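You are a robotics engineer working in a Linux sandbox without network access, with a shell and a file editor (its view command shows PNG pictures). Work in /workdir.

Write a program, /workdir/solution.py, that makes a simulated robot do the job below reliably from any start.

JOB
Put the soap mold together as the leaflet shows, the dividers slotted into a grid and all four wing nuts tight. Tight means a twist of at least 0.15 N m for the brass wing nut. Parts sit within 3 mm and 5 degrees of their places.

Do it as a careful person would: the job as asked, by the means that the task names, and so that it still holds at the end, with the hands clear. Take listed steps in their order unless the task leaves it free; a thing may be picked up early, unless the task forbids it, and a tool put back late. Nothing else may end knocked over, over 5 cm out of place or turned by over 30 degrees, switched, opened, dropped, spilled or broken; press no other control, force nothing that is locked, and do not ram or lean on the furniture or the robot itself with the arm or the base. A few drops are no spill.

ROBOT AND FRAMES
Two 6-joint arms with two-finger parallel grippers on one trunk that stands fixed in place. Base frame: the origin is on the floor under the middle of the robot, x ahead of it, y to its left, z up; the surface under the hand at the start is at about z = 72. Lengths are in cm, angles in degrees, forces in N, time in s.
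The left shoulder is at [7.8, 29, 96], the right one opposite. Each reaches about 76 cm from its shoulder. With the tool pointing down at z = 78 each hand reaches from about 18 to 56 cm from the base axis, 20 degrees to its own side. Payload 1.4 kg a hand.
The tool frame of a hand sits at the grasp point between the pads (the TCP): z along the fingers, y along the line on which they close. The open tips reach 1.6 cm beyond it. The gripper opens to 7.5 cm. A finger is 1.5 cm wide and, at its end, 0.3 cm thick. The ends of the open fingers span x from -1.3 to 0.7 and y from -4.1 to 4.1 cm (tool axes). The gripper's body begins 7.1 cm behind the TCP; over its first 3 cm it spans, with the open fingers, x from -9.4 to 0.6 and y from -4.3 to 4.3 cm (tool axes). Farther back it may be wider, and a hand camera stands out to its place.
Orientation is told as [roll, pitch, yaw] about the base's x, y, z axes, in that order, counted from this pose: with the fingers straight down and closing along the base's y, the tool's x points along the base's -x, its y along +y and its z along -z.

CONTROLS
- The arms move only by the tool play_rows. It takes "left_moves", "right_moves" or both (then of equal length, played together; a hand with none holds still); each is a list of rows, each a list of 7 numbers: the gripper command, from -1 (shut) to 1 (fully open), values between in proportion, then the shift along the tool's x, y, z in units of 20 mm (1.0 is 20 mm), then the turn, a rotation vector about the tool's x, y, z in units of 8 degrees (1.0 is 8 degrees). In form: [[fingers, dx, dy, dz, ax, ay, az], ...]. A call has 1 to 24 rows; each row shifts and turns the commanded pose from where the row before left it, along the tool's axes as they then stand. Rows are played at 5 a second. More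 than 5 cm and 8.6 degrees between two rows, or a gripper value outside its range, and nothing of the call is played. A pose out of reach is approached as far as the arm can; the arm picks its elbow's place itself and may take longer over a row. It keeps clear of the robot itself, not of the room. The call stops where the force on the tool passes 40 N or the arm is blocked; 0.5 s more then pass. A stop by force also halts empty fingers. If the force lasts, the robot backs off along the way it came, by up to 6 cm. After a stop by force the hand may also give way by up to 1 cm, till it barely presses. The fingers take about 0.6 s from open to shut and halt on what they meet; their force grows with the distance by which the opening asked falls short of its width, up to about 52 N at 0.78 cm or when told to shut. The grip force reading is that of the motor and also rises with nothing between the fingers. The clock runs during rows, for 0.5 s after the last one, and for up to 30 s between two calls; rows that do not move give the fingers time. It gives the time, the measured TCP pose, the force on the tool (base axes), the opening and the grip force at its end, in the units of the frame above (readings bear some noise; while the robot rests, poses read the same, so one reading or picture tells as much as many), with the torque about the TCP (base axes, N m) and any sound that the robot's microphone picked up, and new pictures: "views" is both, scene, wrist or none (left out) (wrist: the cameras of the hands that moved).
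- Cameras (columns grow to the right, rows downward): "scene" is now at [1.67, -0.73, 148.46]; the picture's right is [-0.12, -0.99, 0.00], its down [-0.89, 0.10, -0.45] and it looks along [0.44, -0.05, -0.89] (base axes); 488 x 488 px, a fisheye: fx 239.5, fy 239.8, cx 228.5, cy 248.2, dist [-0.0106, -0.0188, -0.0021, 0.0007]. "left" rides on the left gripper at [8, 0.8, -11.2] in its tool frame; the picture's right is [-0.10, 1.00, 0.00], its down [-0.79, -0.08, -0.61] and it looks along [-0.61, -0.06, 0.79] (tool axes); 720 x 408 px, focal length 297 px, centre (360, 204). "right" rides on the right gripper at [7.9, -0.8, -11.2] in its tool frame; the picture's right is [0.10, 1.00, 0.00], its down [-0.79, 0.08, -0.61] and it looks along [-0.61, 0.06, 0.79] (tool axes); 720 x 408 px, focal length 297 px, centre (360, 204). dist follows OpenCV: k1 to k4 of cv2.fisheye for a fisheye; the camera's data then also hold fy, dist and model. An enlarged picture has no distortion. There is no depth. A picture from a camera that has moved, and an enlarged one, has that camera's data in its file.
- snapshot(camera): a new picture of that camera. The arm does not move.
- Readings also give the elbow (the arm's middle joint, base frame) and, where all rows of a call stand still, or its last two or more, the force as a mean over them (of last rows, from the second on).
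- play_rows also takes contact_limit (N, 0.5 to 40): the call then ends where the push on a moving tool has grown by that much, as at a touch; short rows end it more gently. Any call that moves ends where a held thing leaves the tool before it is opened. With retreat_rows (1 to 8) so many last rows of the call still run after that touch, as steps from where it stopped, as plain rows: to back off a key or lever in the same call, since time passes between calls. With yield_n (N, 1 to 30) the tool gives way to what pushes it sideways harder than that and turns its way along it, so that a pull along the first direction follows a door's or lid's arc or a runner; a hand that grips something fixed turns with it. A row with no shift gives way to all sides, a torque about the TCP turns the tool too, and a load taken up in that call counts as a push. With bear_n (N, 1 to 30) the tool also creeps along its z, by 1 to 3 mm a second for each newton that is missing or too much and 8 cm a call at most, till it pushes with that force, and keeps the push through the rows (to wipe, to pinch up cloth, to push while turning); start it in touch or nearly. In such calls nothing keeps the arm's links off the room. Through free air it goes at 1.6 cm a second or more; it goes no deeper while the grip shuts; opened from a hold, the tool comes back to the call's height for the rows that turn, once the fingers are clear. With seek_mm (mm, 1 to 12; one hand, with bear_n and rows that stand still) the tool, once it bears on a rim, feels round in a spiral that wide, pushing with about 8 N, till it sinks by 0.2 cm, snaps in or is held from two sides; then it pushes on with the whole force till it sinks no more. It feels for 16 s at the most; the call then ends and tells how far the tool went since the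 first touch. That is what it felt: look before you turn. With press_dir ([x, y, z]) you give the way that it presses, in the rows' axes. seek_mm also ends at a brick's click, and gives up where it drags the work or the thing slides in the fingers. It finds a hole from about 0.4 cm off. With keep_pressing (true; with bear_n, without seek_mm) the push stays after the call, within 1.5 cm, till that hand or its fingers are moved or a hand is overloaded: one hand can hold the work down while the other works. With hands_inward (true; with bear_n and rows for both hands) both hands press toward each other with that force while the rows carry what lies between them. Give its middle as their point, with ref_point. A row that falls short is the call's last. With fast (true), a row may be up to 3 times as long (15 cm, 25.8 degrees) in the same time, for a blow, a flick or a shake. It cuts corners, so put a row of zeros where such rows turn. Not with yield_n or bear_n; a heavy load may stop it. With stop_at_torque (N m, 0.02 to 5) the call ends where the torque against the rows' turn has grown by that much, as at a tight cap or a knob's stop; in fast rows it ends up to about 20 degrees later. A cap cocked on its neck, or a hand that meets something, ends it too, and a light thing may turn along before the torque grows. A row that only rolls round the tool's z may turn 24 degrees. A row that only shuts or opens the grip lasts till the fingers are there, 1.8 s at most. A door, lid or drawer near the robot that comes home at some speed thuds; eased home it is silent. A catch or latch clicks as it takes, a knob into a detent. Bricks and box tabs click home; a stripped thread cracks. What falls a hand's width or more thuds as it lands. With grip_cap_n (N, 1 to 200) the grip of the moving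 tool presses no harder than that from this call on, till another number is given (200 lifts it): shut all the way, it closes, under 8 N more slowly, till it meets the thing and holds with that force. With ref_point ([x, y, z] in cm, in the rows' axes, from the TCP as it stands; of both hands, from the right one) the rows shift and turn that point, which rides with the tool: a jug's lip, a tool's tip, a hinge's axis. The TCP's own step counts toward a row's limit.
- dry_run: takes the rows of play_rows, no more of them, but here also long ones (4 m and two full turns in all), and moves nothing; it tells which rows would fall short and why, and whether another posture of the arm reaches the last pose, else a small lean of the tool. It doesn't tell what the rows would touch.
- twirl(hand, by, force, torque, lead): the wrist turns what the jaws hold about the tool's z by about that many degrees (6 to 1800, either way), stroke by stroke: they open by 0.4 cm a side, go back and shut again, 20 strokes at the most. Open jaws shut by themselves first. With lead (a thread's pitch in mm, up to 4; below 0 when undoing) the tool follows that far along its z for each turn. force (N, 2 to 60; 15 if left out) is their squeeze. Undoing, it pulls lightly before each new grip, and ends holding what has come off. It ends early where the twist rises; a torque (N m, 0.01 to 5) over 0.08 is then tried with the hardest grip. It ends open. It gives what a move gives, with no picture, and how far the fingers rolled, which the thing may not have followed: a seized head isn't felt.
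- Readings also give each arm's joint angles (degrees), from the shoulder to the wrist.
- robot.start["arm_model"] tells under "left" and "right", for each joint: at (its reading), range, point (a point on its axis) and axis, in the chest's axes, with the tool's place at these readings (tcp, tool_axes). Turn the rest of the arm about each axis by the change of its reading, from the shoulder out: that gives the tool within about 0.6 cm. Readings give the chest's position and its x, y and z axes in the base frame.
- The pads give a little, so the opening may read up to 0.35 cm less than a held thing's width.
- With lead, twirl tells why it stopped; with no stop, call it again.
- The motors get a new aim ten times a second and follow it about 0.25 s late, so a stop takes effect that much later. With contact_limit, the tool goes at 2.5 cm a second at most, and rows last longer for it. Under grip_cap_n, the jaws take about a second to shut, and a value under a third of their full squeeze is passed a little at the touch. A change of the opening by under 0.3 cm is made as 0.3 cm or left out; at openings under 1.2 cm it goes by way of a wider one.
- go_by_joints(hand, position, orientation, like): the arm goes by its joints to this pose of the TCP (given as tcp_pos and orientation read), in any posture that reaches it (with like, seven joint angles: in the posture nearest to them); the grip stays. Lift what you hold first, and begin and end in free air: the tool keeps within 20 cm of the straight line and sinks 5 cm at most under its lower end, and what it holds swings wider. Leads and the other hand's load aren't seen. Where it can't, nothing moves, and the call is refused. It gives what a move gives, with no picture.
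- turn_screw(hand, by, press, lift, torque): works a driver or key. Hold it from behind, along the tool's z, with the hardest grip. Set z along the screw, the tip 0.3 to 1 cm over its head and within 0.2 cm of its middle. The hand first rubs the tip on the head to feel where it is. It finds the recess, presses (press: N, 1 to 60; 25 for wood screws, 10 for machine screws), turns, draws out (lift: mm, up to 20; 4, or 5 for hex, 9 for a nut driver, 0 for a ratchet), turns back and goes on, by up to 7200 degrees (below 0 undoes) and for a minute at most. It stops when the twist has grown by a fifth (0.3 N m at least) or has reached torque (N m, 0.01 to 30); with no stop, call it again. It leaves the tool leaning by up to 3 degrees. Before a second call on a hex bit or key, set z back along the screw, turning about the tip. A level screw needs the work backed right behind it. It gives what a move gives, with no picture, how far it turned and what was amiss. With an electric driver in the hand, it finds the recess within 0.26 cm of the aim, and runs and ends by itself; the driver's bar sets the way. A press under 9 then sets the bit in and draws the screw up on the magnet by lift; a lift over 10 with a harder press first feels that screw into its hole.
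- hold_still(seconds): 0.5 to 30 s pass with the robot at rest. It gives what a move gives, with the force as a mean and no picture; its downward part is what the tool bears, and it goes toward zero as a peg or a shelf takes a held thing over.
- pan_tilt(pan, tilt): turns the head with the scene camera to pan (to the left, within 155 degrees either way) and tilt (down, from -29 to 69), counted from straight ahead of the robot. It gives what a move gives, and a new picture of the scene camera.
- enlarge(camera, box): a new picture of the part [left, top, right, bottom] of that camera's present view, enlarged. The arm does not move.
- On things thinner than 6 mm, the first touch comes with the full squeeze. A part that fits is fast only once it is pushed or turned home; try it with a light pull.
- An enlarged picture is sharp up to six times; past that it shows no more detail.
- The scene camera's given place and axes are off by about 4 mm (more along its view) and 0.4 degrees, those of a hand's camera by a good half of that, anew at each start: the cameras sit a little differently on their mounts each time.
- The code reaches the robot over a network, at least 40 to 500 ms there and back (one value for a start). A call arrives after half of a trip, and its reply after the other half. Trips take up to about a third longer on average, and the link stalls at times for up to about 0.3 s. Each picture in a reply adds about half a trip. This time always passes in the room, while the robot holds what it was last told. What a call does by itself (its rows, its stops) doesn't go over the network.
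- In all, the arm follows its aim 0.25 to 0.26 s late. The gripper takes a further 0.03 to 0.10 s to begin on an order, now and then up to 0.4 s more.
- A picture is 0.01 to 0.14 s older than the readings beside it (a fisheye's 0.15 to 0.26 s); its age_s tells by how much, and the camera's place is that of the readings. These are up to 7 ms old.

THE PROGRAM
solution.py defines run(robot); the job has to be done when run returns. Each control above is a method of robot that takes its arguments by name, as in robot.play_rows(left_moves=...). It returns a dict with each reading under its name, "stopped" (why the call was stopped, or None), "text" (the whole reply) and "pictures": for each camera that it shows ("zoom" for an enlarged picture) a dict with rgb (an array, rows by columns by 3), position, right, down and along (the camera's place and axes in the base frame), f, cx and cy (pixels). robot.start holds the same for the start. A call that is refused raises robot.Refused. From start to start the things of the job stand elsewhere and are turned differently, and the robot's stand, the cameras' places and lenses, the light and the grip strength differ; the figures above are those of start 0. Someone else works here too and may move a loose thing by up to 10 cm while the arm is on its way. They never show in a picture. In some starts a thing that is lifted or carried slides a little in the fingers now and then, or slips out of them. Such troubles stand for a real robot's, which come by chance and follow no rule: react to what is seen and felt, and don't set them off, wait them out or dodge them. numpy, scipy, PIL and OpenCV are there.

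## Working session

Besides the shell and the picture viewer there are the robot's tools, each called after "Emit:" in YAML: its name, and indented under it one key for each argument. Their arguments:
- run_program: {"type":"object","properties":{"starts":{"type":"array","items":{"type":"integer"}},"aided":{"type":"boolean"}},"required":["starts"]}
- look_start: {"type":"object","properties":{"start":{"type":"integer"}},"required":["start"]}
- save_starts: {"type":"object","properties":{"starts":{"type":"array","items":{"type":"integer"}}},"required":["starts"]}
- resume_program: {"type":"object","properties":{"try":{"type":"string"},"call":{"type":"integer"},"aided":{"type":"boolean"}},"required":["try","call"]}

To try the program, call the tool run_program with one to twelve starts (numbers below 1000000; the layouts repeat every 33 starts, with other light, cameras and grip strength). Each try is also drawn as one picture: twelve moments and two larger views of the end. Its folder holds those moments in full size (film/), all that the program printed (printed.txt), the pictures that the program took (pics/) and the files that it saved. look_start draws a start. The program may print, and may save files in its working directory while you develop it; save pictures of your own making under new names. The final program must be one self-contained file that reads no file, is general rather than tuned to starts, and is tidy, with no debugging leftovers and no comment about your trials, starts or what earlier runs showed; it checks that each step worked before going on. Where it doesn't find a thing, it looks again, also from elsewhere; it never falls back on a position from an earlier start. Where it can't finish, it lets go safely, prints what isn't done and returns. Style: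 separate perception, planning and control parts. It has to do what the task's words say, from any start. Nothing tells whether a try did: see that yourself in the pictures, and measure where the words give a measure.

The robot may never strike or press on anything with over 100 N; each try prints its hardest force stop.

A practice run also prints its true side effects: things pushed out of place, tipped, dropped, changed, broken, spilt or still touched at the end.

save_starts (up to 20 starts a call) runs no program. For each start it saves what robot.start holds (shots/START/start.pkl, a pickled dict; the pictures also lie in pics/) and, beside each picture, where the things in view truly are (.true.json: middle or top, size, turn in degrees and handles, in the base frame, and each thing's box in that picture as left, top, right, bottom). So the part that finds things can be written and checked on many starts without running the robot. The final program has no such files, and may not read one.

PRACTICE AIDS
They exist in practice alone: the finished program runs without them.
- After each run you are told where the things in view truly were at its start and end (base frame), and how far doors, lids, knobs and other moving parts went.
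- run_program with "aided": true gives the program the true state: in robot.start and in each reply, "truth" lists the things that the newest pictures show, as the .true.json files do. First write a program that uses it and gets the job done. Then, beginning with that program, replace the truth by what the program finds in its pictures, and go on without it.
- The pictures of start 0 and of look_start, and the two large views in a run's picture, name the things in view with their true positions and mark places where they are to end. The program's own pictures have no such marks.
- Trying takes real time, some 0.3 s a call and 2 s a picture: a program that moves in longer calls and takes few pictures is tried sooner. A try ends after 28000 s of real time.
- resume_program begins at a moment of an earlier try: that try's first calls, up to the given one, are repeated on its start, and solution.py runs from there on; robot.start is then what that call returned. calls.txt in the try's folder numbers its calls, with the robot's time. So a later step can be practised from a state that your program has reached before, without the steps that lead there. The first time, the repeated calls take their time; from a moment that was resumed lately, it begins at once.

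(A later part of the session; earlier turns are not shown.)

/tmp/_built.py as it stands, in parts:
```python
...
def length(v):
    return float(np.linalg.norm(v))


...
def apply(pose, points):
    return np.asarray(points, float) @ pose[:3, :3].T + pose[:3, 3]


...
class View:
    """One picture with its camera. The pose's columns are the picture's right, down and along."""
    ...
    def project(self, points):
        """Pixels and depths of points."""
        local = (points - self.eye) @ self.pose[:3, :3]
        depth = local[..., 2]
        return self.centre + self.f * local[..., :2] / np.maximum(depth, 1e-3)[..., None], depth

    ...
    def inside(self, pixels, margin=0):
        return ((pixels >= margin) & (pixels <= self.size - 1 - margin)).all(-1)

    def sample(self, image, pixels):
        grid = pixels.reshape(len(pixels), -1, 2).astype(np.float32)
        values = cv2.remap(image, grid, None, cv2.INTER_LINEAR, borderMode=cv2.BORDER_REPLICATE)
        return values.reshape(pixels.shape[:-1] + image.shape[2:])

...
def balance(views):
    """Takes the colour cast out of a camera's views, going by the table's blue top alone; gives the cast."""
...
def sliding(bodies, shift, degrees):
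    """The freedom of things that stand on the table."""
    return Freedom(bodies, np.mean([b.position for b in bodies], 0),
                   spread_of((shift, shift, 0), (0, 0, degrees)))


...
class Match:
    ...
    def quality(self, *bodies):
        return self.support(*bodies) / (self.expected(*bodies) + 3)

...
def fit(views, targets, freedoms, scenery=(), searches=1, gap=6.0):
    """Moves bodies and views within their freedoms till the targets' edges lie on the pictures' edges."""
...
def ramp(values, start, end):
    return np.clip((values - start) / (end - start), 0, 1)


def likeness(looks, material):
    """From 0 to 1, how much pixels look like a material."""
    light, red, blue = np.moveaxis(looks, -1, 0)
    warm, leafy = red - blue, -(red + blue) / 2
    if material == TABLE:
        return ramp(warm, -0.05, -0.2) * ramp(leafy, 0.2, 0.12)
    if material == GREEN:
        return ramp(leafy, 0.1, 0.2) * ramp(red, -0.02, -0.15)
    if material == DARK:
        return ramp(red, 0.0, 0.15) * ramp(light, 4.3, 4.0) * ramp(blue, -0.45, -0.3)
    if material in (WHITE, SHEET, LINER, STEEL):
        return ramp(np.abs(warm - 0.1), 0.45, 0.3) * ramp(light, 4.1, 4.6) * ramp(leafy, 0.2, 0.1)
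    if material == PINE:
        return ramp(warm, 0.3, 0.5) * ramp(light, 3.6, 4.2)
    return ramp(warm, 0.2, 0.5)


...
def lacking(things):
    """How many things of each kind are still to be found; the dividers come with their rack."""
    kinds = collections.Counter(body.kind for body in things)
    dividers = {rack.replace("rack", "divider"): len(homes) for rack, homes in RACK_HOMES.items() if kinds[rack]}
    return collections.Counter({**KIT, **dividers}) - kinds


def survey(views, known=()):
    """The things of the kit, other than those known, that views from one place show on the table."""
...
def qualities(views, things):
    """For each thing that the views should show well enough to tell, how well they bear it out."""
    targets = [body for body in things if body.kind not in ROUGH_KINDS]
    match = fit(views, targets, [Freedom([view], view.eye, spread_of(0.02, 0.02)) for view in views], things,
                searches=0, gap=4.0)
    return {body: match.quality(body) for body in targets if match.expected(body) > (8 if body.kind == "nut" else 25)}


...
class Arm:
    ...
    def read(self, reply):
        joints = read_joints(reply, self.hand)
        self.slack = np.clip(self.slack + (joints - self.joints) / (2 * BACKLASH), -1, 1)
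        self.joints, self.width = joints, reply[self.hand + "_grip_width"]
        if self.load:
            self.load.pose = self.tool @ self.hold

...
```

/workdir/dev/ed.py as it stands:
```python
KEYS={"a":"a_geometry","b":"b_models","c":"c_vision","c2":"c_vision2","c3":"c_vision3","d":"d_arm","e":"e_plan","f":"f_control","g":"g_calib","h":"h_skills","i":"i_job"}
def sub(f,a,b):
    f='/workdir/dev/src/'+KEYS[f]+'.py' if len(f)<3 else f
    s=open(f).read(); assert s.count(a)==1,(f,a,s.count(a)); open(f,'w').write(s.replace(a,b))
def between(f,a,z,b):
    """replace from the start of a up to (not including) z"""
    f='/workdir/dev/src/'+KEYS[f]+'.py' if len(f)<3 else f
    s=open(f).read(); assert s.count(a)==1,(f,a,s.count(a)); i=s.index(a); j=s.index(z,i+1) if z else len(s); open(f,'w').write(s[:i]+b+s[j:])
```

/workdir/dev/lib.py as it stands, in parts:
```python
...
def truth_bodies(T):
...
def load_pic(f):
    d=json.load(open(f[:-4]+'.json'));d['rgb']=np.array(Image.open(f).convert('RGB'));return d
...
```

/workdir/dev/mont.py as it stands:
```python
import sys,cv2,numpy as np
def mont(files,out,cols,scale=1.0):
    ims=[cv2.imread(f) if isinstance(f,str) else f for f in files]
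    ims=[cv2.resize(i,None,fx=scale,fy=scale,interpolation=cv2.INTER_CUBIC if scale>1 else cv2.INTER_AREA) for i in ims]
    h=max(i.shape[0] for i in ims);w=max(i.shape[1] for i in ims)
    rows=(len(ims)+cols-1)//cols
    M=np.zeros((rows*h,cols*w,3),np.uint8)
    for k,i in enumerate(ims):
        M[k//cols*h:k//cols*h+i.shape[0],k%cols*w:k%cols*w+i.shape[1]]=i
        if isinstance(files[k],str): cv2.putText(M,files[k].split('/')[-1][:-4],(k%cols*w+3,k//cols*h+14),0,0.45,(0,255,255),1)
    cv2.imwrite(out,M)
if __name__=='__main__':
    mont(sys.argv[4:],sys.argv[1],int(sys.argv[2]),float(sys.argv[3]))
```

View /tmp/m.png

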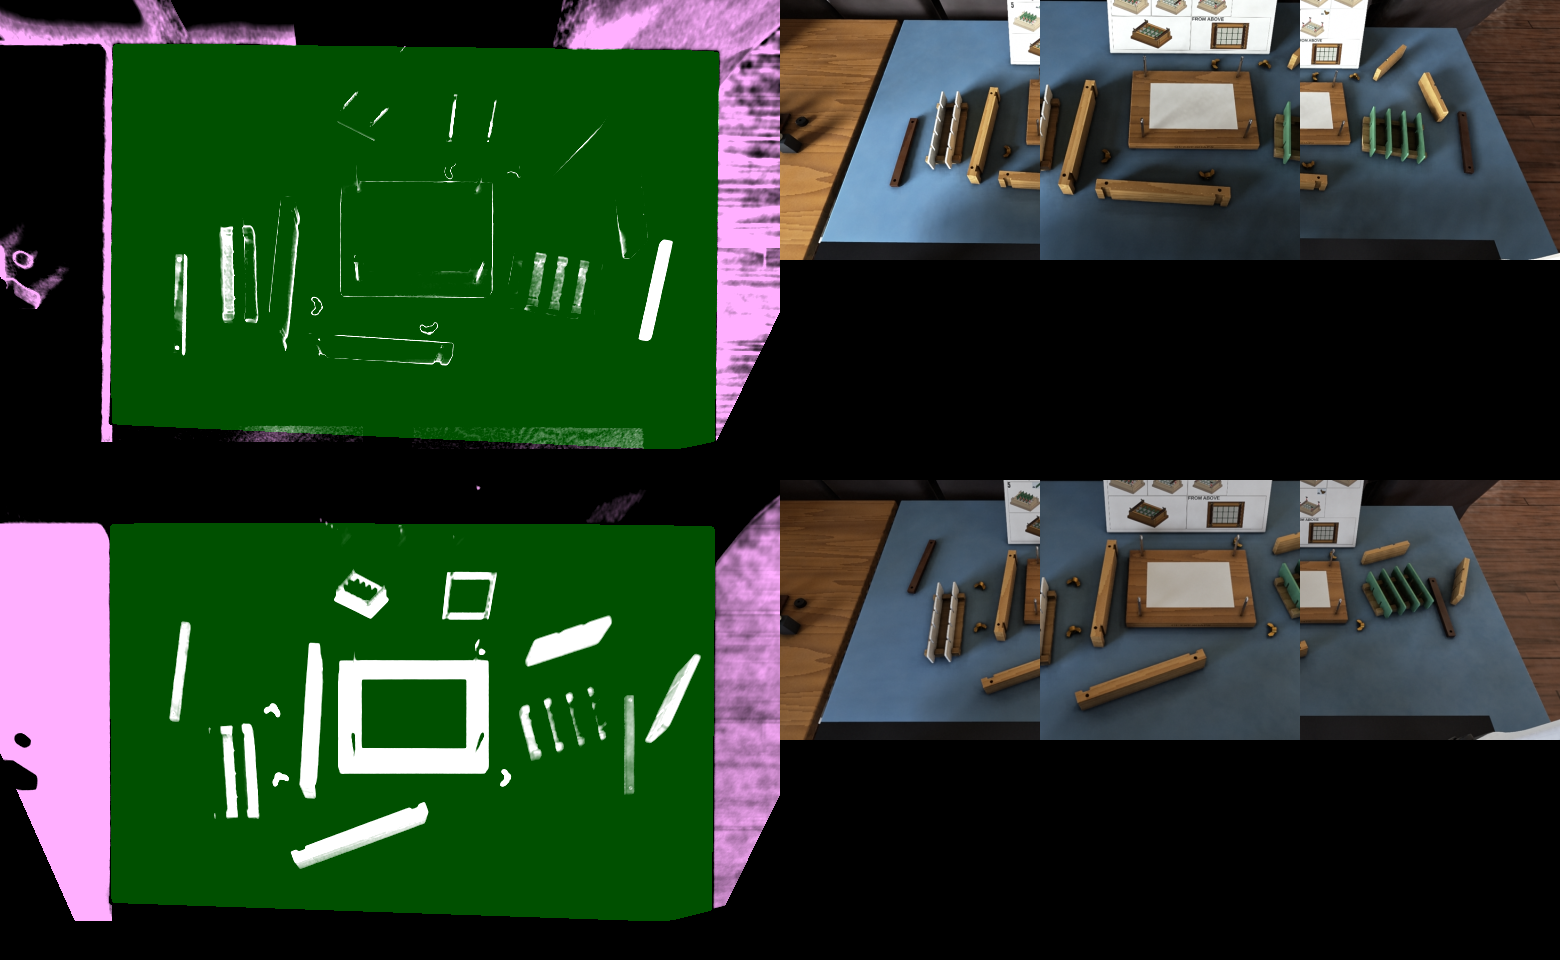

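```bash
cd /workdir; cat > /tmp/t5.py <<'E'
exec(open('/workdir/dev/lib.py').read())
seen={}
for d in sorted(glob.glob('/workdir/runs/0[45]*_start*')):
    if os.path.exists(d+'/pics/005_zoom.png') and os.path.exists(d+'/log.pkl'): seen.setdefault(int(d.split('start')[-1]),d)
R=[]
for s,d in sorted(seen.items()):
    L=pickle.load(open(d+'/log.pkl','rb'))
    T=[t for r in L[:6] for t in r[2].get('truth',[]) if 'bar' in t['name']]
    V=[View(load_pic(d+'/pics/00%d_zoom.png'%i)) for i in (3,4,5)];balance(V)
    done=[]
    for t in T:
        if any(length(np.array(t['centre'])-c)<1 for c in done): continue
        done.append(np.array(t['centre']))
        b=truth_bodies([t])[0]
        for v in V:
            if v.inside(v.project(b.position)[0],30):
                fit([v],[b],[sliding([b],.6,2)],gap=3.)
                q=fit([v],[b],[sliding([b],.1,1)],gap=3.).quality()
                p=v.project(apply(b.pose,[(x,0,.6) for x in np.arange(-5,5.1,.5)]))[0]
                R.append([s,*np.median(v.sample(v.looks,p[:,None])[:,0],0),q]);break
R=np.array(R);print(len(R));print(R[np.argsort(R[:,3])][:14]);print(R[np.argsort(R[:,4])][:8]);print(np.percentile(R,[0,5,50,95,100],axis=0))
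E
python3 /tmp/t5.py
```

```text
108
[[41.    3.7   0.44 -0.33  0.67]
 [51.    4.12  0.43 -0.33  0.77]
 [45.    4.05  0.44 -0.33  0.78]
 [38.    4.12  0.44 -0.32  0.7 ]
 [69.    4.11  0.43 -0.32  0.7 ]
 [78.    4.06  0.43 -0.32  0.78]
 [40.    3.86  0.42 -0.32  0.75]
 [81.    3.69  0.41 -0.31  0.76]
 [48.    3.75  0.4  -0.31  0.73]
 [73.    3.94  0.43 -0.31  0.77]
 [85.    3.95  0.41 -0.31  0.65]
 [59.    3.94  0.43 -0.31  0.69]
 [47.    3.95  0.41 -0.3   0.68]
 [70.    3.97  0.43 -0.3   0.62]]
[[ 83.     3.46   0.3   -0.24   0.55]
 [ 49.     3.72   0.3   -0.18   0.55]
 [ 41.     3.37   0.37  -0.22   0.56]
 [111.     3.47   0.32  -0.22   0.56]
 [ 67.     3.77   0.3   -0.21   0.57]
 [ 54.     3.75   0.31  -0.15   0.58]
 [ 82.     3.89   0.28  -0.15   0.58]
 [ 50.     3.84   0.25  -0.15   0.58]]
[[ 33.     3.22   0.24  -0.33   0.55]
 [ 35.35   3.46   0.26  -0.32   0.58]
 [ 61.5    3.78   0.36  -0.24   0.74]
 [109.65   4.12   0.43  -0.15   0.82]
 [144.     4.36   0.45  -0.1    0.85]]
```

```bash
cd /workdir/dev; cat > p.py <<'E'
from ed import *
sub('c2','ramp(light, 4.3, 4.0) * ramp(blue, -0.45, -0.3)','ramp(light, 4.8, 4.5) * ramp(blue, -0.47, -0.34)')
E
python3 p.py; cd ..; cat > /tmp/t3.py <<'E'
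import os
os.environ['OMP_NUM_THREADS']='1';os.environ['OPENBLAS_NUM_THREADS']='1'
exec(open('/workdir/dev/lib.py').read())
cv2.setNumThreads(1)
def one(d):
    V=[View(load_pic(d+'/pics/00%d_zoom.png'%i)) for i in (3,4,5)]
    c=balance(V);b=survey(V);q=qualities(V,b)
    return d.split('/')[-1],dict(lacking(b)),[(x.kind,round(v,2)) for x,v in q.items() if v<0.42 and 'divider' not in x.kind]
from multiprocessing import Pool
seen={}
for d in sorted(glob.glob('/workdir/runs/0[2345]*_start*'))[::-1]:
    if all(os.path.exists(d+'/pics/00%d_zoom.png'%i) for i in (3,4,5)): seen.setdefault(int(d.split('start')[-1]),d)
print(len(seen))
with Pool(2) as P:
    for r in P.imap(one,[seen[s] for s in sorted(seen)]):
        if r[1] or r[2]: print(*r,flush=True)
E
time python3 /tmp/t3.py
```

```text
81
036_start2 {} [('short wall', 0.29)]
046_start31 {'nut': 1} []
040_start35 {} [('short wall', 0.35)]
053_start68 {} [('short wall', 0.34)]
042_start74 {} [('nut', 0.37)]
042_start82 {} [('short wall', 0.36)]
real	6m33.760s
user	12m50.322s
sys	0m2.022s
```

```bash
cd /workdir; python3 dev/final.py; wc -l solution.py; cp -r dev/src dev/bak/src_054
```

```text
never used: []
undefined: set()
suspect words: [] lines 3574 longest 131
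3574 solution.py
```

Emit:
run_program:
  starts: [32,63,64,112,113,114,115,116,117,118,143,103]
  aided: false

```text
start 32: the program ran to its end; ended at 2031 s after 1025 calls; force stops 0; side effects: none; picture: runs/054_start32/film.png
truly, at the start (base frame, cm): long mold wall middle [33.0, 28.0, 74.5], turned 69.0 degrees; short mold wall middle [73.5, -30.0, 74.5], turned 174.0 degrees; dark clamp bar middle [54.1, -37.0, 72.6], turned 16.0 degrees; long mold wall middle [63.9, 32.7, 74.5], turned -10.0 degrees; short mold wall middle [66.5, -19.4, 74.5], turned -48.0 degrees; dark clamp bar middle [54.9, 55.8, 72.6], turned 3.0 degrees; long white divider middle [51.8, 45.8, 75.0], turned 13.0 degrees; long white divider middle [52.8, 41.7, 75.0], turned 13.0 degrees; short green divider middle [52.0, -12.7, 75.0], turned 0.0 degrees; short green divider middle [52.0, -16.9, 75.0], turned 0.0 degrees; short green divider middle [52.0, -21.1, 75.0], turned 0.0 degrees; short green divider middle [52.0, -25.3, 75.0], turned 0.0 degrees; brass wing nut middle [44.8, -6.2, 72.7], turned 138.0 degrees; brass wing nut middle [34.4, -0.1, 72.7], turned 16.0 degrees; brass wing nut middle [37.3, -6.3, 72.7], turned 85.0 degrees; brass wing nut middle [44.9, 3.7, 72.7], turned 22.0 degrees
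truly, at the end (base frame, cm): long mold wall middle [27.6, 6.7, 76.9], turned 91.0 degrees; short mold wall middle [36.0, -4.5, 76.9], turned -180.0 degrees; dark clamp bar middle [36.0, -4.6, 80.0], turned 0.0 degrees; long mold wall middle [44.3, 6.8, 76.9], turned -89.0 degrees; short mold wall middle [35.8, 18.1, 76.9], turned 0.0 degrees; dark clamp bar middle [35.8, 18.0, 80.0], turned 0.0 degrees; long white divider middle [33.4, 6.7, 76.6], turned -90.0 degrees; long white divider middle [38.3, 6.8, 76.6], turned -90.0 degrees; short green divider middle [35.9, 13.3, 76.6], turned 1.0 degrees; short green divider middle [35.8, 8.9, 76.6], turned 1.0 degrees; short green divider middle [35.8, 4.6, 76.6], turned 1.0 degrees; short green divider middle [35.9, 0.3, 76.6], turned 0.0 degrees; brass wing nut middle [27.5, -4.7, 81.5], turned 113.0 degrees; brass wing nut middle [44.7, -4.5, 81.5], turned 95.0 degrees
The mold is together and all four wing nuts are tight.

start 63: the program ran to its end; ended at 2428 s after 1144 calls; force stops 1, the hardest at 40 N; side effects: none; picture: runs/054_start63/film.png
truly, at the start (base frame, cm): long mold wall middle [53.0, 13.0, 74.5], turned 0.0 degrees; short mold wall middle [59.9, -36.4, 74.5], turned -90.0 degrees; dark clamp bar middle [32.2, -51.2, 72.6], turned -164.0 degrees; long mold wall middle [39.7, 18.3, 74.5], turned 173.0 degrees; short mold wall middle [72.0, -40.7, 74.5], turned 156.0 degrees; dark clamp bar middle [56.4, 38.8, 72.6], turned 170.0 degrees; long white divider middle [52.0, 29.1, 75.0], turned 0.0 degrees; long white divider middle [52.0, 24.9, 75.0], turned 0.0 degrees; short green divider middle [47.1, -28.8, 75.0], turned 12.0 degrees; short green divider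 middle [48.0, -32.9, 75.0], turned 12.0 degrees; short green divider middle [48.9, -37.0, 75.0], turned 12.0 degrees; short green divider middle [49.7, -41.1, 75.0], turned 12.0 degrees; brass wing nut middle [37.5, -13.6, 72.7], turned 136.0 degrees; brass wing nut middle [36.7, -19.9, 72.7], turned -95.0 degrees; brass wing nut middle [30.8, -0.2, 72.7], turned 154.0 degrees; brass wing nut middle [27.6, -29.3, 72.7], turned -16.0 degrees
truly, at the end (base frame, cm): long mold wall middle [43.0, -4.6, 76.9], turned -92.0 degrees; dark clamp bar middle [34.1, -15.6, 80.0], turned -2.0 degrees; long mold wall middle [26.3, -4.0, 76.9], turned 88.0 degrees; short mold wall middle [34.2, -15.6, 76.9], turned 178.0 degrees; dark clamp bar middle [35.0, 7.0, 80.0], turned 178.0 degrees; long white divider middle [37.0, -4.5, 76.6], turned -92.0 degrees; long white divider middle [32.1, -4.3, 76.6], turned -92.0 degrees; short green divider middle [34.8, 2.1, 76.6], turned -2.0 degrees; short green divider middle [34.5, -6.5, 76.6], turned -2.0 degrees; short green divider middle [34.7, -2.2, 76.6], turned -2.0 degrees; short green divider middle [34.4, -10.8, 76.6], turned -2.0 degrees; brass wing nut middle [25.6, -15.3, 81.5], turned 106.0 degrees; brass wing nut middle [42.8, -15.9, 81.5], turned 80.0 degrees; brass wing nut middle [43.6, 6.7, 81.5], turned -159.0 degrees; turner motor middle [43.0, 69.5, 75.8], turned -90.0 degrees; brown setting egg middle [42.7, 78.0, 75.8], turned -90.0 degrees
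Setback at 304 s: a path leaves the arm's reach.
Setback at 376 s: a path leaves the arm's reach.
Setback at 385 s: the short wall is not where it was.
Setback at 950 s: the bar does not go into its seat.
The mold is together and all four wing nuts are tight.

start 64: the program ran to its end; ended at 2297 s after 961 calls; force stops 0; side effects: none; picture: runs/054_start64/film.png
truly, at the start (base frame, cm): long mold wall middle [53.1, 12.6, 74.5], turned -4.0 degrees; short mold wall middle [57.7, -56.7, 74.5], turned 155.0 degrees; dark clamp bar middle [50.0, -49.5, 72.6], turned 0.0 degrees; long mold wall middle [31.2, 3.4, 74.5], turned 110.0 degrees; short mold wall middle [68.7, -36.5, 74.5], turned 108.0 degrees; dark clamp bar middle [64.4, 39.0, 72.6], turned 173.0 degrees; long white divider middle [44.0, 30.3, 75.0], turned 4.0 degrees; long white divider middle [44.3, 26.2, 75.0], turned 4.0 degrees; short green divider middle [52.4, -31.1, 75.0], turned 15.0 degrees; short green divider middle [53.5, -35.2, 75.0], turned 15.0 degrees; short green divider middle [54.6, -39.2, 75.0], turned 15.0 degrees; short green divider middle [55.6, -43.3, 75.0], turned 15.0 degrees; brass wing nut middle [56.7, 20.8, 72.7], turned -106.0 degrees; brass wing nut middle [43.2, 19.3, 72.7], turned -64.0 degrees; brass wing nut middle [69.5, -20.2, 72.7], turned 9.0 degrees; brass wing nut middle [43.6, -25.1, 72.7], turned 175.0 degrees
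truly, at the end (base frame, cm): long mold wall middle [45.1, -4.5, 76.9], turned -92.0 degrees; short mold wall middle [36.3, -15.5, 76.9], turned 178.0 degrees; dark clamp bar middle [36.3, -15.6, 80.0], turned -2.0 degrees; long mold wall middle [28.4, -3.9, 76.9], turned 88.0 degrees; dark clamp bar middle [37.0, 7.1, 80.0], turned 178.0 degrees; long white divider middle [39.1, -4.3, 76.6], turned -92.0 degrees; long white divider middle [34.2, -4.2, 76.6], turned -92.0 degrees; short green divider middle [36.6, -6.4, 76.6], turned -2.0 degrees; short green divider middle [36.5, -10.7, 76.6], turned -2.0 degrees; short green divider middle [36.7, -2.1, 76.6], turned -2.0 degrees; short green divider middle [36.8, 2.2, 76.6], turned -2.0 degrees; brass wing nut middle [28.5, 7.3, 81.5], turned 30.0 degrees; brass wing nut middle [45.7, 6.8, 81.5], turned 36.0 degrees; brass wing nut middle [45.0, -15.8, 81.5], turned 81.0 degrees; turner motor middle [43.0, 69.5, 75.8], turned -90.0 degrees; brown setting egg middle [42.7, 78.0, 75.8], turned -90.0 degrees
The mold is together and all four wing nuts are tight.

start 112: the program ran to its end; ended at 2190 s after 1014 calls; force stops 0; side effects: none; picture: runs/054_start112/film.png
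truly, at the start (base frame, cm): long mold wall middle [54.0, 17.9, 74.5], turned -1.0 degrees; short mold wall middle [65.7, -49.6, 74.5], turned 151.0 degrees; dark clamp bar middle [32.0, -25.4, 72.6], turned -98.0 degrees; long mold wall middle [52.2, 23.1, 74.5], turned -5.0 degrees; short mold wall middle [70.4, -29.8, 74.5], turned -86.0 degrees; dark clamp bar middle [61.0, 45.2, 72.6], turned -40.0 degrees; long white divider middle [52.0, 34.1, 75.0], turned 0.0 degrees; long white divider middle [52.0, 29.9, 75.0], turned 0.0 degrees; short green divider middle [52.3, -25.2, 75.0], turned -7.0 degrees; short green divider middle [51.8, -29.4, 75.0], turned -7.0 degrees; short green divider middle [51.3, -33.5, 75.0], turned -7.0 degrees; short green divider middle [50.8, -37.7, 75.0], turned -7.0 degrees; brass wing nut middle [38.4, 12.9, 72.7], turned -126.0 degrees; brass wing nut middle [40.4, 5.4, 72.7], turned 112.0 degrees; brass wing nut middle [33.3, 10.8, 72.7], turned -126.0 degrees; brass wing nut middle [53.7, -43.8, 72.7], turned -18.0 degrees
truly, at the end (base frame, cm): long mold wall middle [27.0, 1.1, 76.9], turned 88.0 degrees; dark clamp bar middle [35.1, -10.5, 80.0], turned 178.0 degrees; long mold wall middle [43.8, 0.6, 76.9], turned -92.0 degrees; short mold wall middle [35.8, 12.2, 76.9], turned -2.0 degrees; dark clamp bar middle [35.8, 12.1, 80.0], turned -2.0 degrees; long white divider middle [38.0, 0.7, 76.6], turned -92.0 degrees; long white divider middle [33.0, 0.8, 76.6], turned -92.0 degrees; short green divider middle [35.8, 7.3, 76.6], turned -1.0 degrees; short green divider middle [35.6, 2.9, 76.6], turned -1.0 degrees; short green divider middle [35.4, -1.4, 76.6], turned -2.0 degrees; short green divider middle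 [35.3, -5.7, 76.6], turned -1.0 degrees; brass wing nut middle [27.2, 12.5, 81.5], turned 59.0 degrees; turner motor middle [43.0, 74.5, 75.8], turned -90.0 degrees; brown setting egg middle [42.7, 83.0, 75.8], turned -90.0 degrees
The mold is together and all four wing nuts are tight.

start 113: the program ran to its end; ended at 1972 s after 1005 calls; force stops 0; side effects: none; picture: runs/054_start113/film.png
truly, at the start (base frame, cm): long mold wall middle [43.5, 14.1, 74.5], turned -2.0 degrees; short mold wall middle [80.4, -34.9, 74.5], turned 119.0 degrees; dark clamp bar middle [55.0, -47.6, 72.6], turned -9.0 degrees; long mold wall middle [46.7, 18.8, 74.5], turned -2.0 degrees; short mold wall middle [50.8, -55.9, 74.5], turned 178.0 degrees; dark clamp bar middle [70.5, 35.8, 72.6], turned 112.0 degrees; long white divider middle [48.1, 29.4, 75.0], turned 9.0 degrees; long white divider middle [48.8, 25.3, 75.0], turned 9.0 degrees; short green divider middle [56.2, -27.9, 75.0], turned 15.0 degrees; short green divider middle [57.3, -32.0, 75.0], turned 15.0 degrees; short green divider middle [58.4, -36.0, 75.0], turned 15.0 degrees; short green divider middle [59.5, -40.1, 75.0], turned 15.0 degrees; brass wing nut middle [34.1, -1.9, 72.7], turned -79.0 degrees; brass wing nut middle [40.1, 3.2, 72.7], turned -125.0 degrees; brass wing nut middle [41.6, -9.2, 72.7], turned 137.0 degrees; brass wing nut middle [39.3, -24.5, 72.7], turned 23.0 degrees
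truly, at the end (base frame, cm): long mold wall middle [28.1, -2.4, 76.9], turned 90.0 degrees; short mold wall middle [36.5, 9.0, 76.9], turned 0.0 degrees; dark clamp bar middle [36.4, -13.7, 80.0], turned 0.0 degrees; long mold wall middle [44.9, -2.4, 76.9], turned -90.0 degrees; short mold wall middle [36.4, -13.7, 76.9], turned 180.0 degrees; dark clamp bar middle [36.5, 8.8, 80.0], turned 0.0 degrees; long white divider middle [34.0, -2.3, 76.6], turned -90.0 degrees; long white divider middle [39.0, -2.3, 76.6], turned -90.0 degrees; short green divider middle [36.4, -4.5, 76.6], turned 0.0 degrees; short green divider middle [36.4, -8.9, 76.6], turned 0.0 degrees; short green divider middle [36.6, 4.2, 76.6], turned 0.0 degrees; short green divider middle [36.5, -0.2, 76.6], turned 0.0 degrees; brass wing nut middle [45.1, 8.9, 81.5], turned 46.0 degrees; brass wing nut middle [27.9, -13.7, 81.5], turned 84.0 degrees; turner motor middle [48.0, 69.5, 75.8], turned -90.0 degrees
Setback at 88 s: the nut has slipped out of the fingers.
The mold is together and all four wing nuts are tight.

start 114: the program ran to its end; ended at 2115 s after 1057 calls; force stops 0; side effects: none; picture: runs/054_start114/film.png
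truly, at the start (base frame, cm): long mold wall middle [55.7, 28.5, 74.5], turned 174.0 degrees; short mold wall middle [65.0, -21.8, 74.5], turned -80.0 degrees; dark clamp bar middle [41.6, -40.3, 72.6], turned -173.0 degrees; long mold wall middle [57.7, 56.0, 74.5], turned -22.0 degrees; short mold wall middle [71.5, -39.8, 74.5], turned 13.0 degrees; dark clamp bar middle [57.8, 45.1, 72.6], turned 2.0 degrees; long white divider middle [57.1, 39.3, 75.0], turned 1.0 degrees; long white divider middle [57.2, 35.1, 75.0], turned 1.0 degrees; short green divider middle [44.0, -18.5, 75.0], turned 8.0 degrees; short green divider middle [44.5, -22.6, 75.0], turned 8.0 degrees; short green divider middle [45.1, -26.8, 75.0], turned 8.0 degrees; short green divider middle [45.7, -31.0, 75.0], turned 8.0 degrees; brass wing nut middle [40.0, 0.9, 72.7], turned 53.0 degrees; brass wing nut middle [46.0, 19.3, 72.7], turned 121.0 degrees; brass wing nut middle [32.8, 17.2, 72.7], turned -60.0 degrees; brass wing nut middle [41.8, 9.8, 72.7], turned 125.0 degrees
truly, at the end (base frame, cm): long mold wall middle [26.1, 1.2, 76.9], turned 92.0 degrees; dark clamp bar middle [34.8, -9.9, 80.0], turned -178.0 degrees; long mold wall middle [42.8, 1.7, 76.9], turned -88.0 degrees; short mold wall middle [34.7, -9.9, 76.9], turned -178.0 degrees; dark clamp bar middle [34.1, 12.7, 80.0], turned 1.0 degrees; long white divider middle [36.8, 1.6, 76.6], turned -88.0 degrees; long white divider middle [31.9, 1.4, 76.6], turned -88.0 degrees; short green divider middle [34.3, 3.7, 76.6], turned 2.0 degrees; short green divider middle [34.1, 8.0, 76.6], turned 1.0 degrees; short green divider middle [34.5, -0.7, 76.6], turned 2.0 degrees; short green divider middle [34.6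, -5.0, 76.6], turned 2.0 degrees; brass wing nut middle [43.4, -9.6, 81.5], turned 96.0 degrees; brass wing nut middle [42.7, 13.0, 81.5], turned -140.0 degrees; brass wing nut middle [25.5, 12.4, 81.5], turned -153.0 degrees
Setback at 588 s: the short wall does not go into its seat.
The mold is together and all four wing nuts are tight.

start 115: the program ran to its end; ended at 2013 s after 1042 calls; force stops 0; side effects: none; picture: runs/054_start115/film.png
truly, at the start (base frame, cm): long mold wall middle [55.0, 14.5, 74.5], turned -1.0 degrees; short mold wall middle [69.1, -22.5, 74.5], turned -99.0 degrees; dark clamp bar middle [40.5, -53.9, 72.6], turned -78.0 degrees; long mold wall middle [49.1, 19.6, 74.5], turned 0.0 degrees; short mold wall middle [65.1, -38.4, 74.5], turned 42.0 degrees; dark clamp bar middle [64.1, 38.5, 72.6], turned -17.0 degrees; long white divider middle [52.0, 29.1, 75.0], turned 0.0 degrees; long white divider middle [52.0, 24.9, 75.0], turned 0.0 degrees; short green divider middle [45.3, -27.0, 75.0], turned -7.0 degrees; short green divider middle [44.8, -31.1, 75.0], turned -7.0 degrees; short green divider middle [44.3, -35.3, 75.0], turned -7.0 degrees; short green divider middle [43.7, -39.5, 75.0], turned -7.0 degrees; brass wing nut middle [69.4, -3.9, 72.7], turned 76.0 degrees; brass wing nut middle [36.3, -1.6, 72.7], turned -106.0 degrees; brass wing nut middle [37.9, -10.6, 72.7], turned 145.0 degrees; brass wing nut middle [30.8, 4.1, 72.7], turned 111.0 degrees
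truly, at the end (base frame, cm): long mold wall middle [44.3, -2.8, 76.9], turned -91.0 degrees; short mold wall middle [35.6, -14.0, 76.9], turned 179.0 degrees; dark clamp bar middle [35.8, -14.0, 80.0], turned -1.0 degrees; long mold wall middle [27.6, -2.5, 76.9], turned 89.0 degrees; dark clamp bar middle [36.3, 8.7, 80.0], turned -1.0 degrees; long white divider middle [38.4, -2.8, 76.6], turned -91.0 degrees; long white divider middle [33.4, -2.7, 76.6], turned -91.0 degrees; short green divider middle [36.0, 3.7, 76.6], turned -1.0 degrees; short green divider middle [35.8, -4.9, 76.6], turned -1.0 degrees; short green divider middle [35.9, -0.6, 76.6], turned -1.0 degrees; short green divider middle [35.7, -9.2, 76.6], turned -1.0 degrees; brass wing nut middle [27.1, -13.7, 81.5], turned -83.0 degrees; brass wing nut middle [44.9, 8.5, 81.5], turned -146.0 degrees; turner motor middle [43.0, 69.5, 75.8], turned -90.0 degrees; brown setting egg middle [42.7, 78.0, 75.8], turned -90.0 degrees; wide divider holder middle [44.4, -33.9, 73.0], turned -98.0 degrees
Setback at 698 s: the bar does not go into its seat.
Setback at 1505 s: the nut is not where it was.
The mold is together and all four wing nuts are tight.

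start 116: the program ran to its end; ended at 2251 s after 1000 calls; force stops 0; side effects: none; picture: runs/054_start116/film.png
truly, at the start (base frame, cm): long mold wall middle [38.0, 12.6, 74.5], turned -7.0 degrees; short mold wall middle [77.8, -38.8, 74.5], turned 129.0 degrees; dark clamp bar middle [25.4, -32.2, 72.6], turned 87.0 degrees; long mold wall middle [53.5, 37.5, 74.5], turned -13.0 degrees; short mold wall middle [62.9, -46.1, 74.5], turned -104.0 degrees; dark clamp bar middle [52.0, 29.8, 72.6], turned -4.0 degrees; long white divider middle [52.3, 24.4, 75.0], turned -1.0 degrees; long white divider middle [52.3, 20.2, 75.0], turned -1.0 degrees; short green divider middle [46.1, -35.2, 75.0], turned 27.0 degrees; short green divider middle [48.0, -38.9, 75.0], turned 27.0 degrees; short green divider middle [49.9, -42.7, 75.0], turned 27.0 degrees; short green divider middle [51.8, -46.4, 75.0], turned 27.0 degrees; brass wing nut middle [31.8, -1.3, 72.7], turned -107.0 degrees; brass wing nut middle [28.1, -7.4, 72.7], turned 53.0 degrees; brass wing nut middle [36.9, -15.0, 72.7], turned -151.0 degrees; brass wing nut middle [68.9, -36.3, 72.7], turned -177.0 degrees
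truly, at the end (base frame, cm): long mold wall middle [26.7, -4.6, 76.9], turned 85.0 degrees; short mold wall middle [35.9, 6.0, 76.9], turned -5.0 degrees; dark clamp bar middle [34.0, -16.5, 80.0], turned -5.0 degrees; long mold wall middle [43.3, -6.0, 76.9], turned -95.0 degrees; short mold wall middle [34.2, -16.6, 76.9], turned 175.0 degrees; dark clamp bar middle [35.9, 6.1, 80.0], turned -5.0 degrees; long white divider middle [37.6, -5.6, 76.6], turned -95.0 degrees; long white divider middle [32.6, -5.2, 76.6], turned -95.0 degrees; short green divider middle [34.6, -11.8, 76.6], turned -4.0 degrees; short green divider middle [35.6, 1.0, 76.6], turned -5.0 degrees; short green divider middle [34.9, -7.5, 76.6], turned -4.0 degrees; short green divider middle [35.2, -3.2, 76.6], turned -4.0 degrees; brass wing nut middle [44.5, 5.3, 81.5], turned 39.0 degrees; brass wing nut middle [25.5, -15.8, 81.5], turned 101.0 degrees; turner motor middle [43.0, 64.5, 75.8], turned -90.0 degrees; brown setting egg middle [42.7, 73.0, 75.8], turned -90.0 degrees
Setback at 71 s: the nut is not where it was.
The mold is together and all four wing nuts are tight.

start 117: the program ran to its end; ended at 1723 s after 920 calls; force stops 0; side effects: none; picture: runs/054_start117/film.png
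truly, at the start (base frame, cm): long mold wall middle [53.8, 16.7, 74.5], turned -3.0 degrees; short mold wall middle [60.1, -26.6, 74.5], turned 113.0 degrees; dark clamp bar middle [56.9, -49.2, 72.6], turned -111.0 degrees; long mold wall middle [41.7, 24.1, 74.5], turned -1.0 degrees; short mold wall middle [71.3, -32.8, 74.5], turned -72.0 degrees; dark clamp bar middle [45.9, 42.6, 72.6], turned -9.0 degrees; long white divider middle [55.2, 35.3, 75.0], turned 2.0 degrees; long white divider middle [55.4, 31.2, 75.0], turned 2.0 degrees; short green divider middle [41.5, -24.9, 75.0], turned 3.0 degrees; short green divider middle [41.7, -29.1, 75.0], turned 3.0 degrees; short green divider middle [41.9, -33.3, 75.0], turned 3.0 degrees; short green divider middle [42.1, -37.5, 75.0], turned 3.0 degrees; brass wing nut middle [33.0, -3.6, 72.7], turned 63.0 degrees; brass wing nut middle [33.1, 14.9, 72.7], turned -32.0 degrees; brass wing nut middle [39.5, -10.6, 72.7], turned 145.0 degrees; brass wing nut middle [37.0, 4.9, 72.7], turned 145.0 degrees
truly, at the end (base frame, cm): long mold wall middle [27.6, -2.1, 76.9], turned 88.0 degrees; short mold wall middle [35.4, -13.8, 76.9], turned 178.0 degrees; dark clamp bar middle [35.5, -13.8, 80.0], turned 178.0 degrees; long mold wall middle [44.2, -2.7, 76.9], turned -92.0 degrees; dark clamp bar middle [36.4, 8.8, 80.0], turned -2.0 degrees; long white divider middle [38.3, -2.5, 76.6], turned -92.0 degrees; long white divider middle [33.4, -2.4, 76.6], turned -92.0 degrees; short green divider middle [36.1, 4.1, 76.6], turned -2.0 degrees; short green divider middle [35.7, -4.7, 76.6], turned -2.0 degrees; short green divider middle [35.9, -0.3, 76.6], turned -2.0 degrees; short green divider middle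 [35.6, -8.9, 76.6], turned -2.0 degrees; brass wing nut middle [44.9, 8.5, 81.5], turned 18.0 degrees; brass wing nut middle [44.1, -14.1, 81.5], turned -106.0 degrees; brass wing nut middle [26.9, -13.5, 81.5], turned -75.0 degrees; turner motor middle [43.0, 74.5, 75.8], turned -90.0 degrees; wide divider holder middle [41.8, -31.1, 73.0], turned -87.0 degrees
The mold is together and all four wing nuts are tight.

start 118: the program ran to its end; ended at 2136 s after 1132 calls; force stops 0; side effects: none; picture: runs/054_start118/film.png
truly, at the start (base frame, cm): long mold wall middle [51.9, 17.9, 74.5], turned -6.0 degrees; short mold wall middle [46.3, -44.2, 74.5], turned 179.0 degrees; dark clamp bar middle [51.4, -55.4, 72.6], turned -179.0 degrees; long mold wall middle [55.4, 24.5, 74.5], turned 2.0 degrees; short mold wall middle [73.5, -41.1, 74.5], turned 60.0 degrees; dark clamp bar middle [41.7, 41.3, 72.6], turned 106.0 degrees; long white divider middle [59.4, 35.6, 75.0], turned 11.0 degrees; long white divider middle [60.2, 31.5, 75.0], turned 11.0 degrees; short green divider middle [43.2, -24.9, 75.0], turned -8.0 degrees; short green divider middle [42.6, -29.1, 75.0], turned -8.0 degrees; short green divider middle [42.0, -33.3, 75.0], turned -8.0 degrees; short green divider middle [41.5, -37.4, 75.0], turned -8.0 degrees; brass wing nut middle [34.8, 5.6, 72.7], turned -59.0 degrees; brass wing nut middle [29.6, -15.0, 72.7], turned 16.0 degrees; wide divider holder middle [42.3, -31.2, 73.0], turned -98.0 degrees; narrow divider holder middle [59.8, 33.5, 73.0], turned -79.0 degrees
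truly, at the end (base frame, cm): long mold wall middle [44.6, -0.8, 76.9], turned -93.0 degrees; short mold wall middle [35.8, -11.8, 76.9], turned 178.0 degrees; dark clamp bar middle [35.9, -11.7, 80.0], turned 178.0 degrees; long mold wall middle [27.9, -0.1, 76.9], turned 88.0 degrees; dark clamp bar middle [36.7, 10.8, 80.0], turned -2.0 degrees; long white divider middle [33.7, -0.5, 76.6], turned -92.0 degrees; long white divider middle [38.7, -0.7, 76.6], turned -92.0 degrees; short green divider middle [36.4, 5.9, 76.6], turned -2.0 degrees; short green divider middle [36.3, 1.6, 76.6], turned -2.0 degrees; short green divider middle [35.9, -7.0, 76.6], turned -2.0 degrees; short green divider middle [36.1, -2.7, 76.6], turned -3.0 degrees; brass wing nut middle [44.4, -12.0, 81.5], turned 92.0 degrees; brass wing nut middle [28.2, 11.2, 81.5], turned 35.0 degrees; brass wing nut middle [45.4, 10.5, 81.5], turned -124.0 degrees; turner motor middle [43.0, 74.5, 75.8], turned -90.0 degrees; wide divider holder middle [42.2, -31.8, 73.0], turned -98.0 degrees
Setback at 498 s: the short wall does not go into its seat.
Setback at 1675 s: a path leaves the arm's reach.
Setback at 1697 s: the nut is not where it was.
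Setback at 1730 s: the nut did not come to sit well in the fingers.
The mold is together and all four wing nuts are tight.

start 143: the program ran to its end; ended at 2089 s after 1043 calls; force stops 0; side effects: none; picture: runs/054_start143/film.png
truly, at the start (base frame, cm): long mold wall middle [52.9, 22.5, 74.5], turned 174.0 degrees; short mold wall middle [65.6, -32.4, 74.5], turned -130.0 degrees; dark clamp bar middle [47.8, -43.3, 72.6], turned -11.0 degrees; long mold wall middle [55.5, 28.9, 74.5], turned -4.0 degrees; short mold wall middle [33.2, -28.0, 74.5], turned -111.0 degrees; dark clamp bar middle [39.0, 49.6, 72.6], turned 35.0 degrees; long white divider middle [52.0, 39.1, 75.0], turned 0.0 degrees; long white divider middle [52.0, 34.9, 75.0], turned 0.0 degrees; short green divider middle [46.5, -19.4, 75.0], turned 2.0 degrees; short green divider middle [46.7, -23.6, 75.0], turned 2.0 degrees; short green divider middle [46.8, -27.8, 75.0], turned 2.0 degrees; short green divider middle [46.9, -32.0, 75.0], turned 2.0 degrees; brass wing nut middle [32.7, -9.4, 72.7], turned 80.0 degrees; brass wing nut middle [29.8, 21.9, 72.7], turned 73.0 degrees; brass wing nut middle [24.6, -10.3, 72.7], turned -3.0 degrees; brass wing nut middle [29.1, 5.6, 72.7], turned -150.0 degrees
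truly, at the end (base frame, cm): long mold wall middle [26.2, 0.0, 76.9], turned 92.0 degrees; dark clamp bar middle [35.0, -11.1, 80.0], turned 2.0 degrees; long mold wall middle [42.9, 0.7, 76.9], turned -88.0 degrees; short mold wall middle [35.0, -11.0, 76.9], turned -177.0 degrees; dark clamp bar middle [34.0, 11.6, 80.0], turned 3.0 degrees; long white divider middle [37.0, 0.3, 76.6], turned -87.0 degrees; long white divider middle [32.1, 0.1, 76.6], turned -87.0 degrees; short green divider middle [34.2, 6.7, 76.6], turned 3.0 degrees; short green divider middle [34.4, 2.4, 76.6], turned 3.0 degrees; short green divider middle [34.7, -1.9, 76.6], turned 3.0 degrees; short green divider middle [34.9, -6.3, 76.6], turned 3.0 degrees; brass wing nut middle [26.4, -11.4, 81.5], turned 109.0 degrees; brass wing nut middle [42.6, 12.0, 81.5], turned -152.0 degrees; turner motor middle [43.0, 79.5, 75.8], turned -90.0 degrees
Setback at 105 s: the nut is not where it was.
Setback at 435 s: the short wall does not go into its seat.
The mold is together and all four wing nuts are tight.

start 103: the program ran to its end; ended at 2099 s after 1121 calls; force stops 1, the hardest at 40 N; side effects: none; picture: runs/054_start103/film.png
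truly, at the start (base frame, cm): long mold wall middle [45.5, 6.5, 74.5], turned -3.0 degrees; short mold wall middle [57.9, -38.3, 74.5], turned 81.0 degrees; dark clamp bar middle [47.5, -58.6, 72.6], turned -135.0 degrees; long mold wall middle [57.1, 13.3, 74.5], turned 4.0 degrees; short mold wall middle [64.9, -39.1, 74.5], turned -78.0 degrees; dark clamp bar middle [34.0, 34.1, 72.6], turned -66.0 degrees; long white divider middle [53.4, 26.6, 75.0], turned 6.0 degrees; long white divider middle [53.9, 22.4, 75.0], turned 6.0 degrees; short green divider middle [47.1, -32.7, 75.0], turned -21.0 degrees; short green divider middle [45.6, -36.6, 75.0], turned -21.0 degrees; short green divider middle [44.1, -40.5, 75.0], turned -21.0 degrees; short green divider middle [42.6, -44.5, 75.0], turned -21.0 degrees; brass wing nut middle [72.9, 6.9, 72.7], turned -7.0 degrees; brass wing nut middle [38.3, -23.0, 72.7], turned -94.0 degrees; brass wing nut middle [35.5, -1.8, 72.7], turned 48.0 degrees; brass wing nut middle [34.3, -9.2, 72.7], turned -153.0 degrees
truly, at the end (base frame, cm): long mold wall middle [28.5, -12.2, 76.9], turned 89.0 degrees; short mold wall middle [36.5, -23.8, 76.9], turned -1.0 degrees; dark clamp bar middle [36.5, -23.7, 80.0], turned -1.0 degrees; long mold wall middle [45.2, -12.6, 76.9], turned -91.0 degrees; dark clamp bar middle [37.1, -1.2, 80.0], turned -1.0 degrees; long white divider middle [39.4, -12.5, 76.6], turned -92.0 degrees; long white divider middle [34.4, -12.5, 76.6], turned -92.0 degrees; short green divider middle [37.1, -6.0, 76.6], turned -1.0 degrees; short green divider middle [36.9, -10.3, 76.6], turned -1.0 degrees; short green divider middle [36.8, -14.6, 76.6], turned -1.0 degrees; short green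 divider middle [36.7, -18.9, 76.6], turned -1.0 degrees; brass wing nut middle [45.2, -23.9, 81.5], turned -146.0 degrees; brass wing nut middle [28.5, -0.9, 81.5], turned -158.0 degrees; brass wing nut middle [45.7, -1.3, 81.5], turned -77.0 degrees; turner motor middle [43.0, 64.5, 75.8], turned -90.0 degrees; brown setting egg middle [42.7, 73.0, 75.8], turned -90.0 degrees
Setback at 292 s: the short wall did not come to sit well in the fingers.
Setback at 1558 s: the nut is not where it was.
Setback at 1617 s: the nut did not come to sit well in the fingers.
Setback at 1662 s: the nut is not where it was.
Setback at 1697 s: the nut did not come to sit well in the fingers.
The mold is together and all four wing nuts are tight.
```

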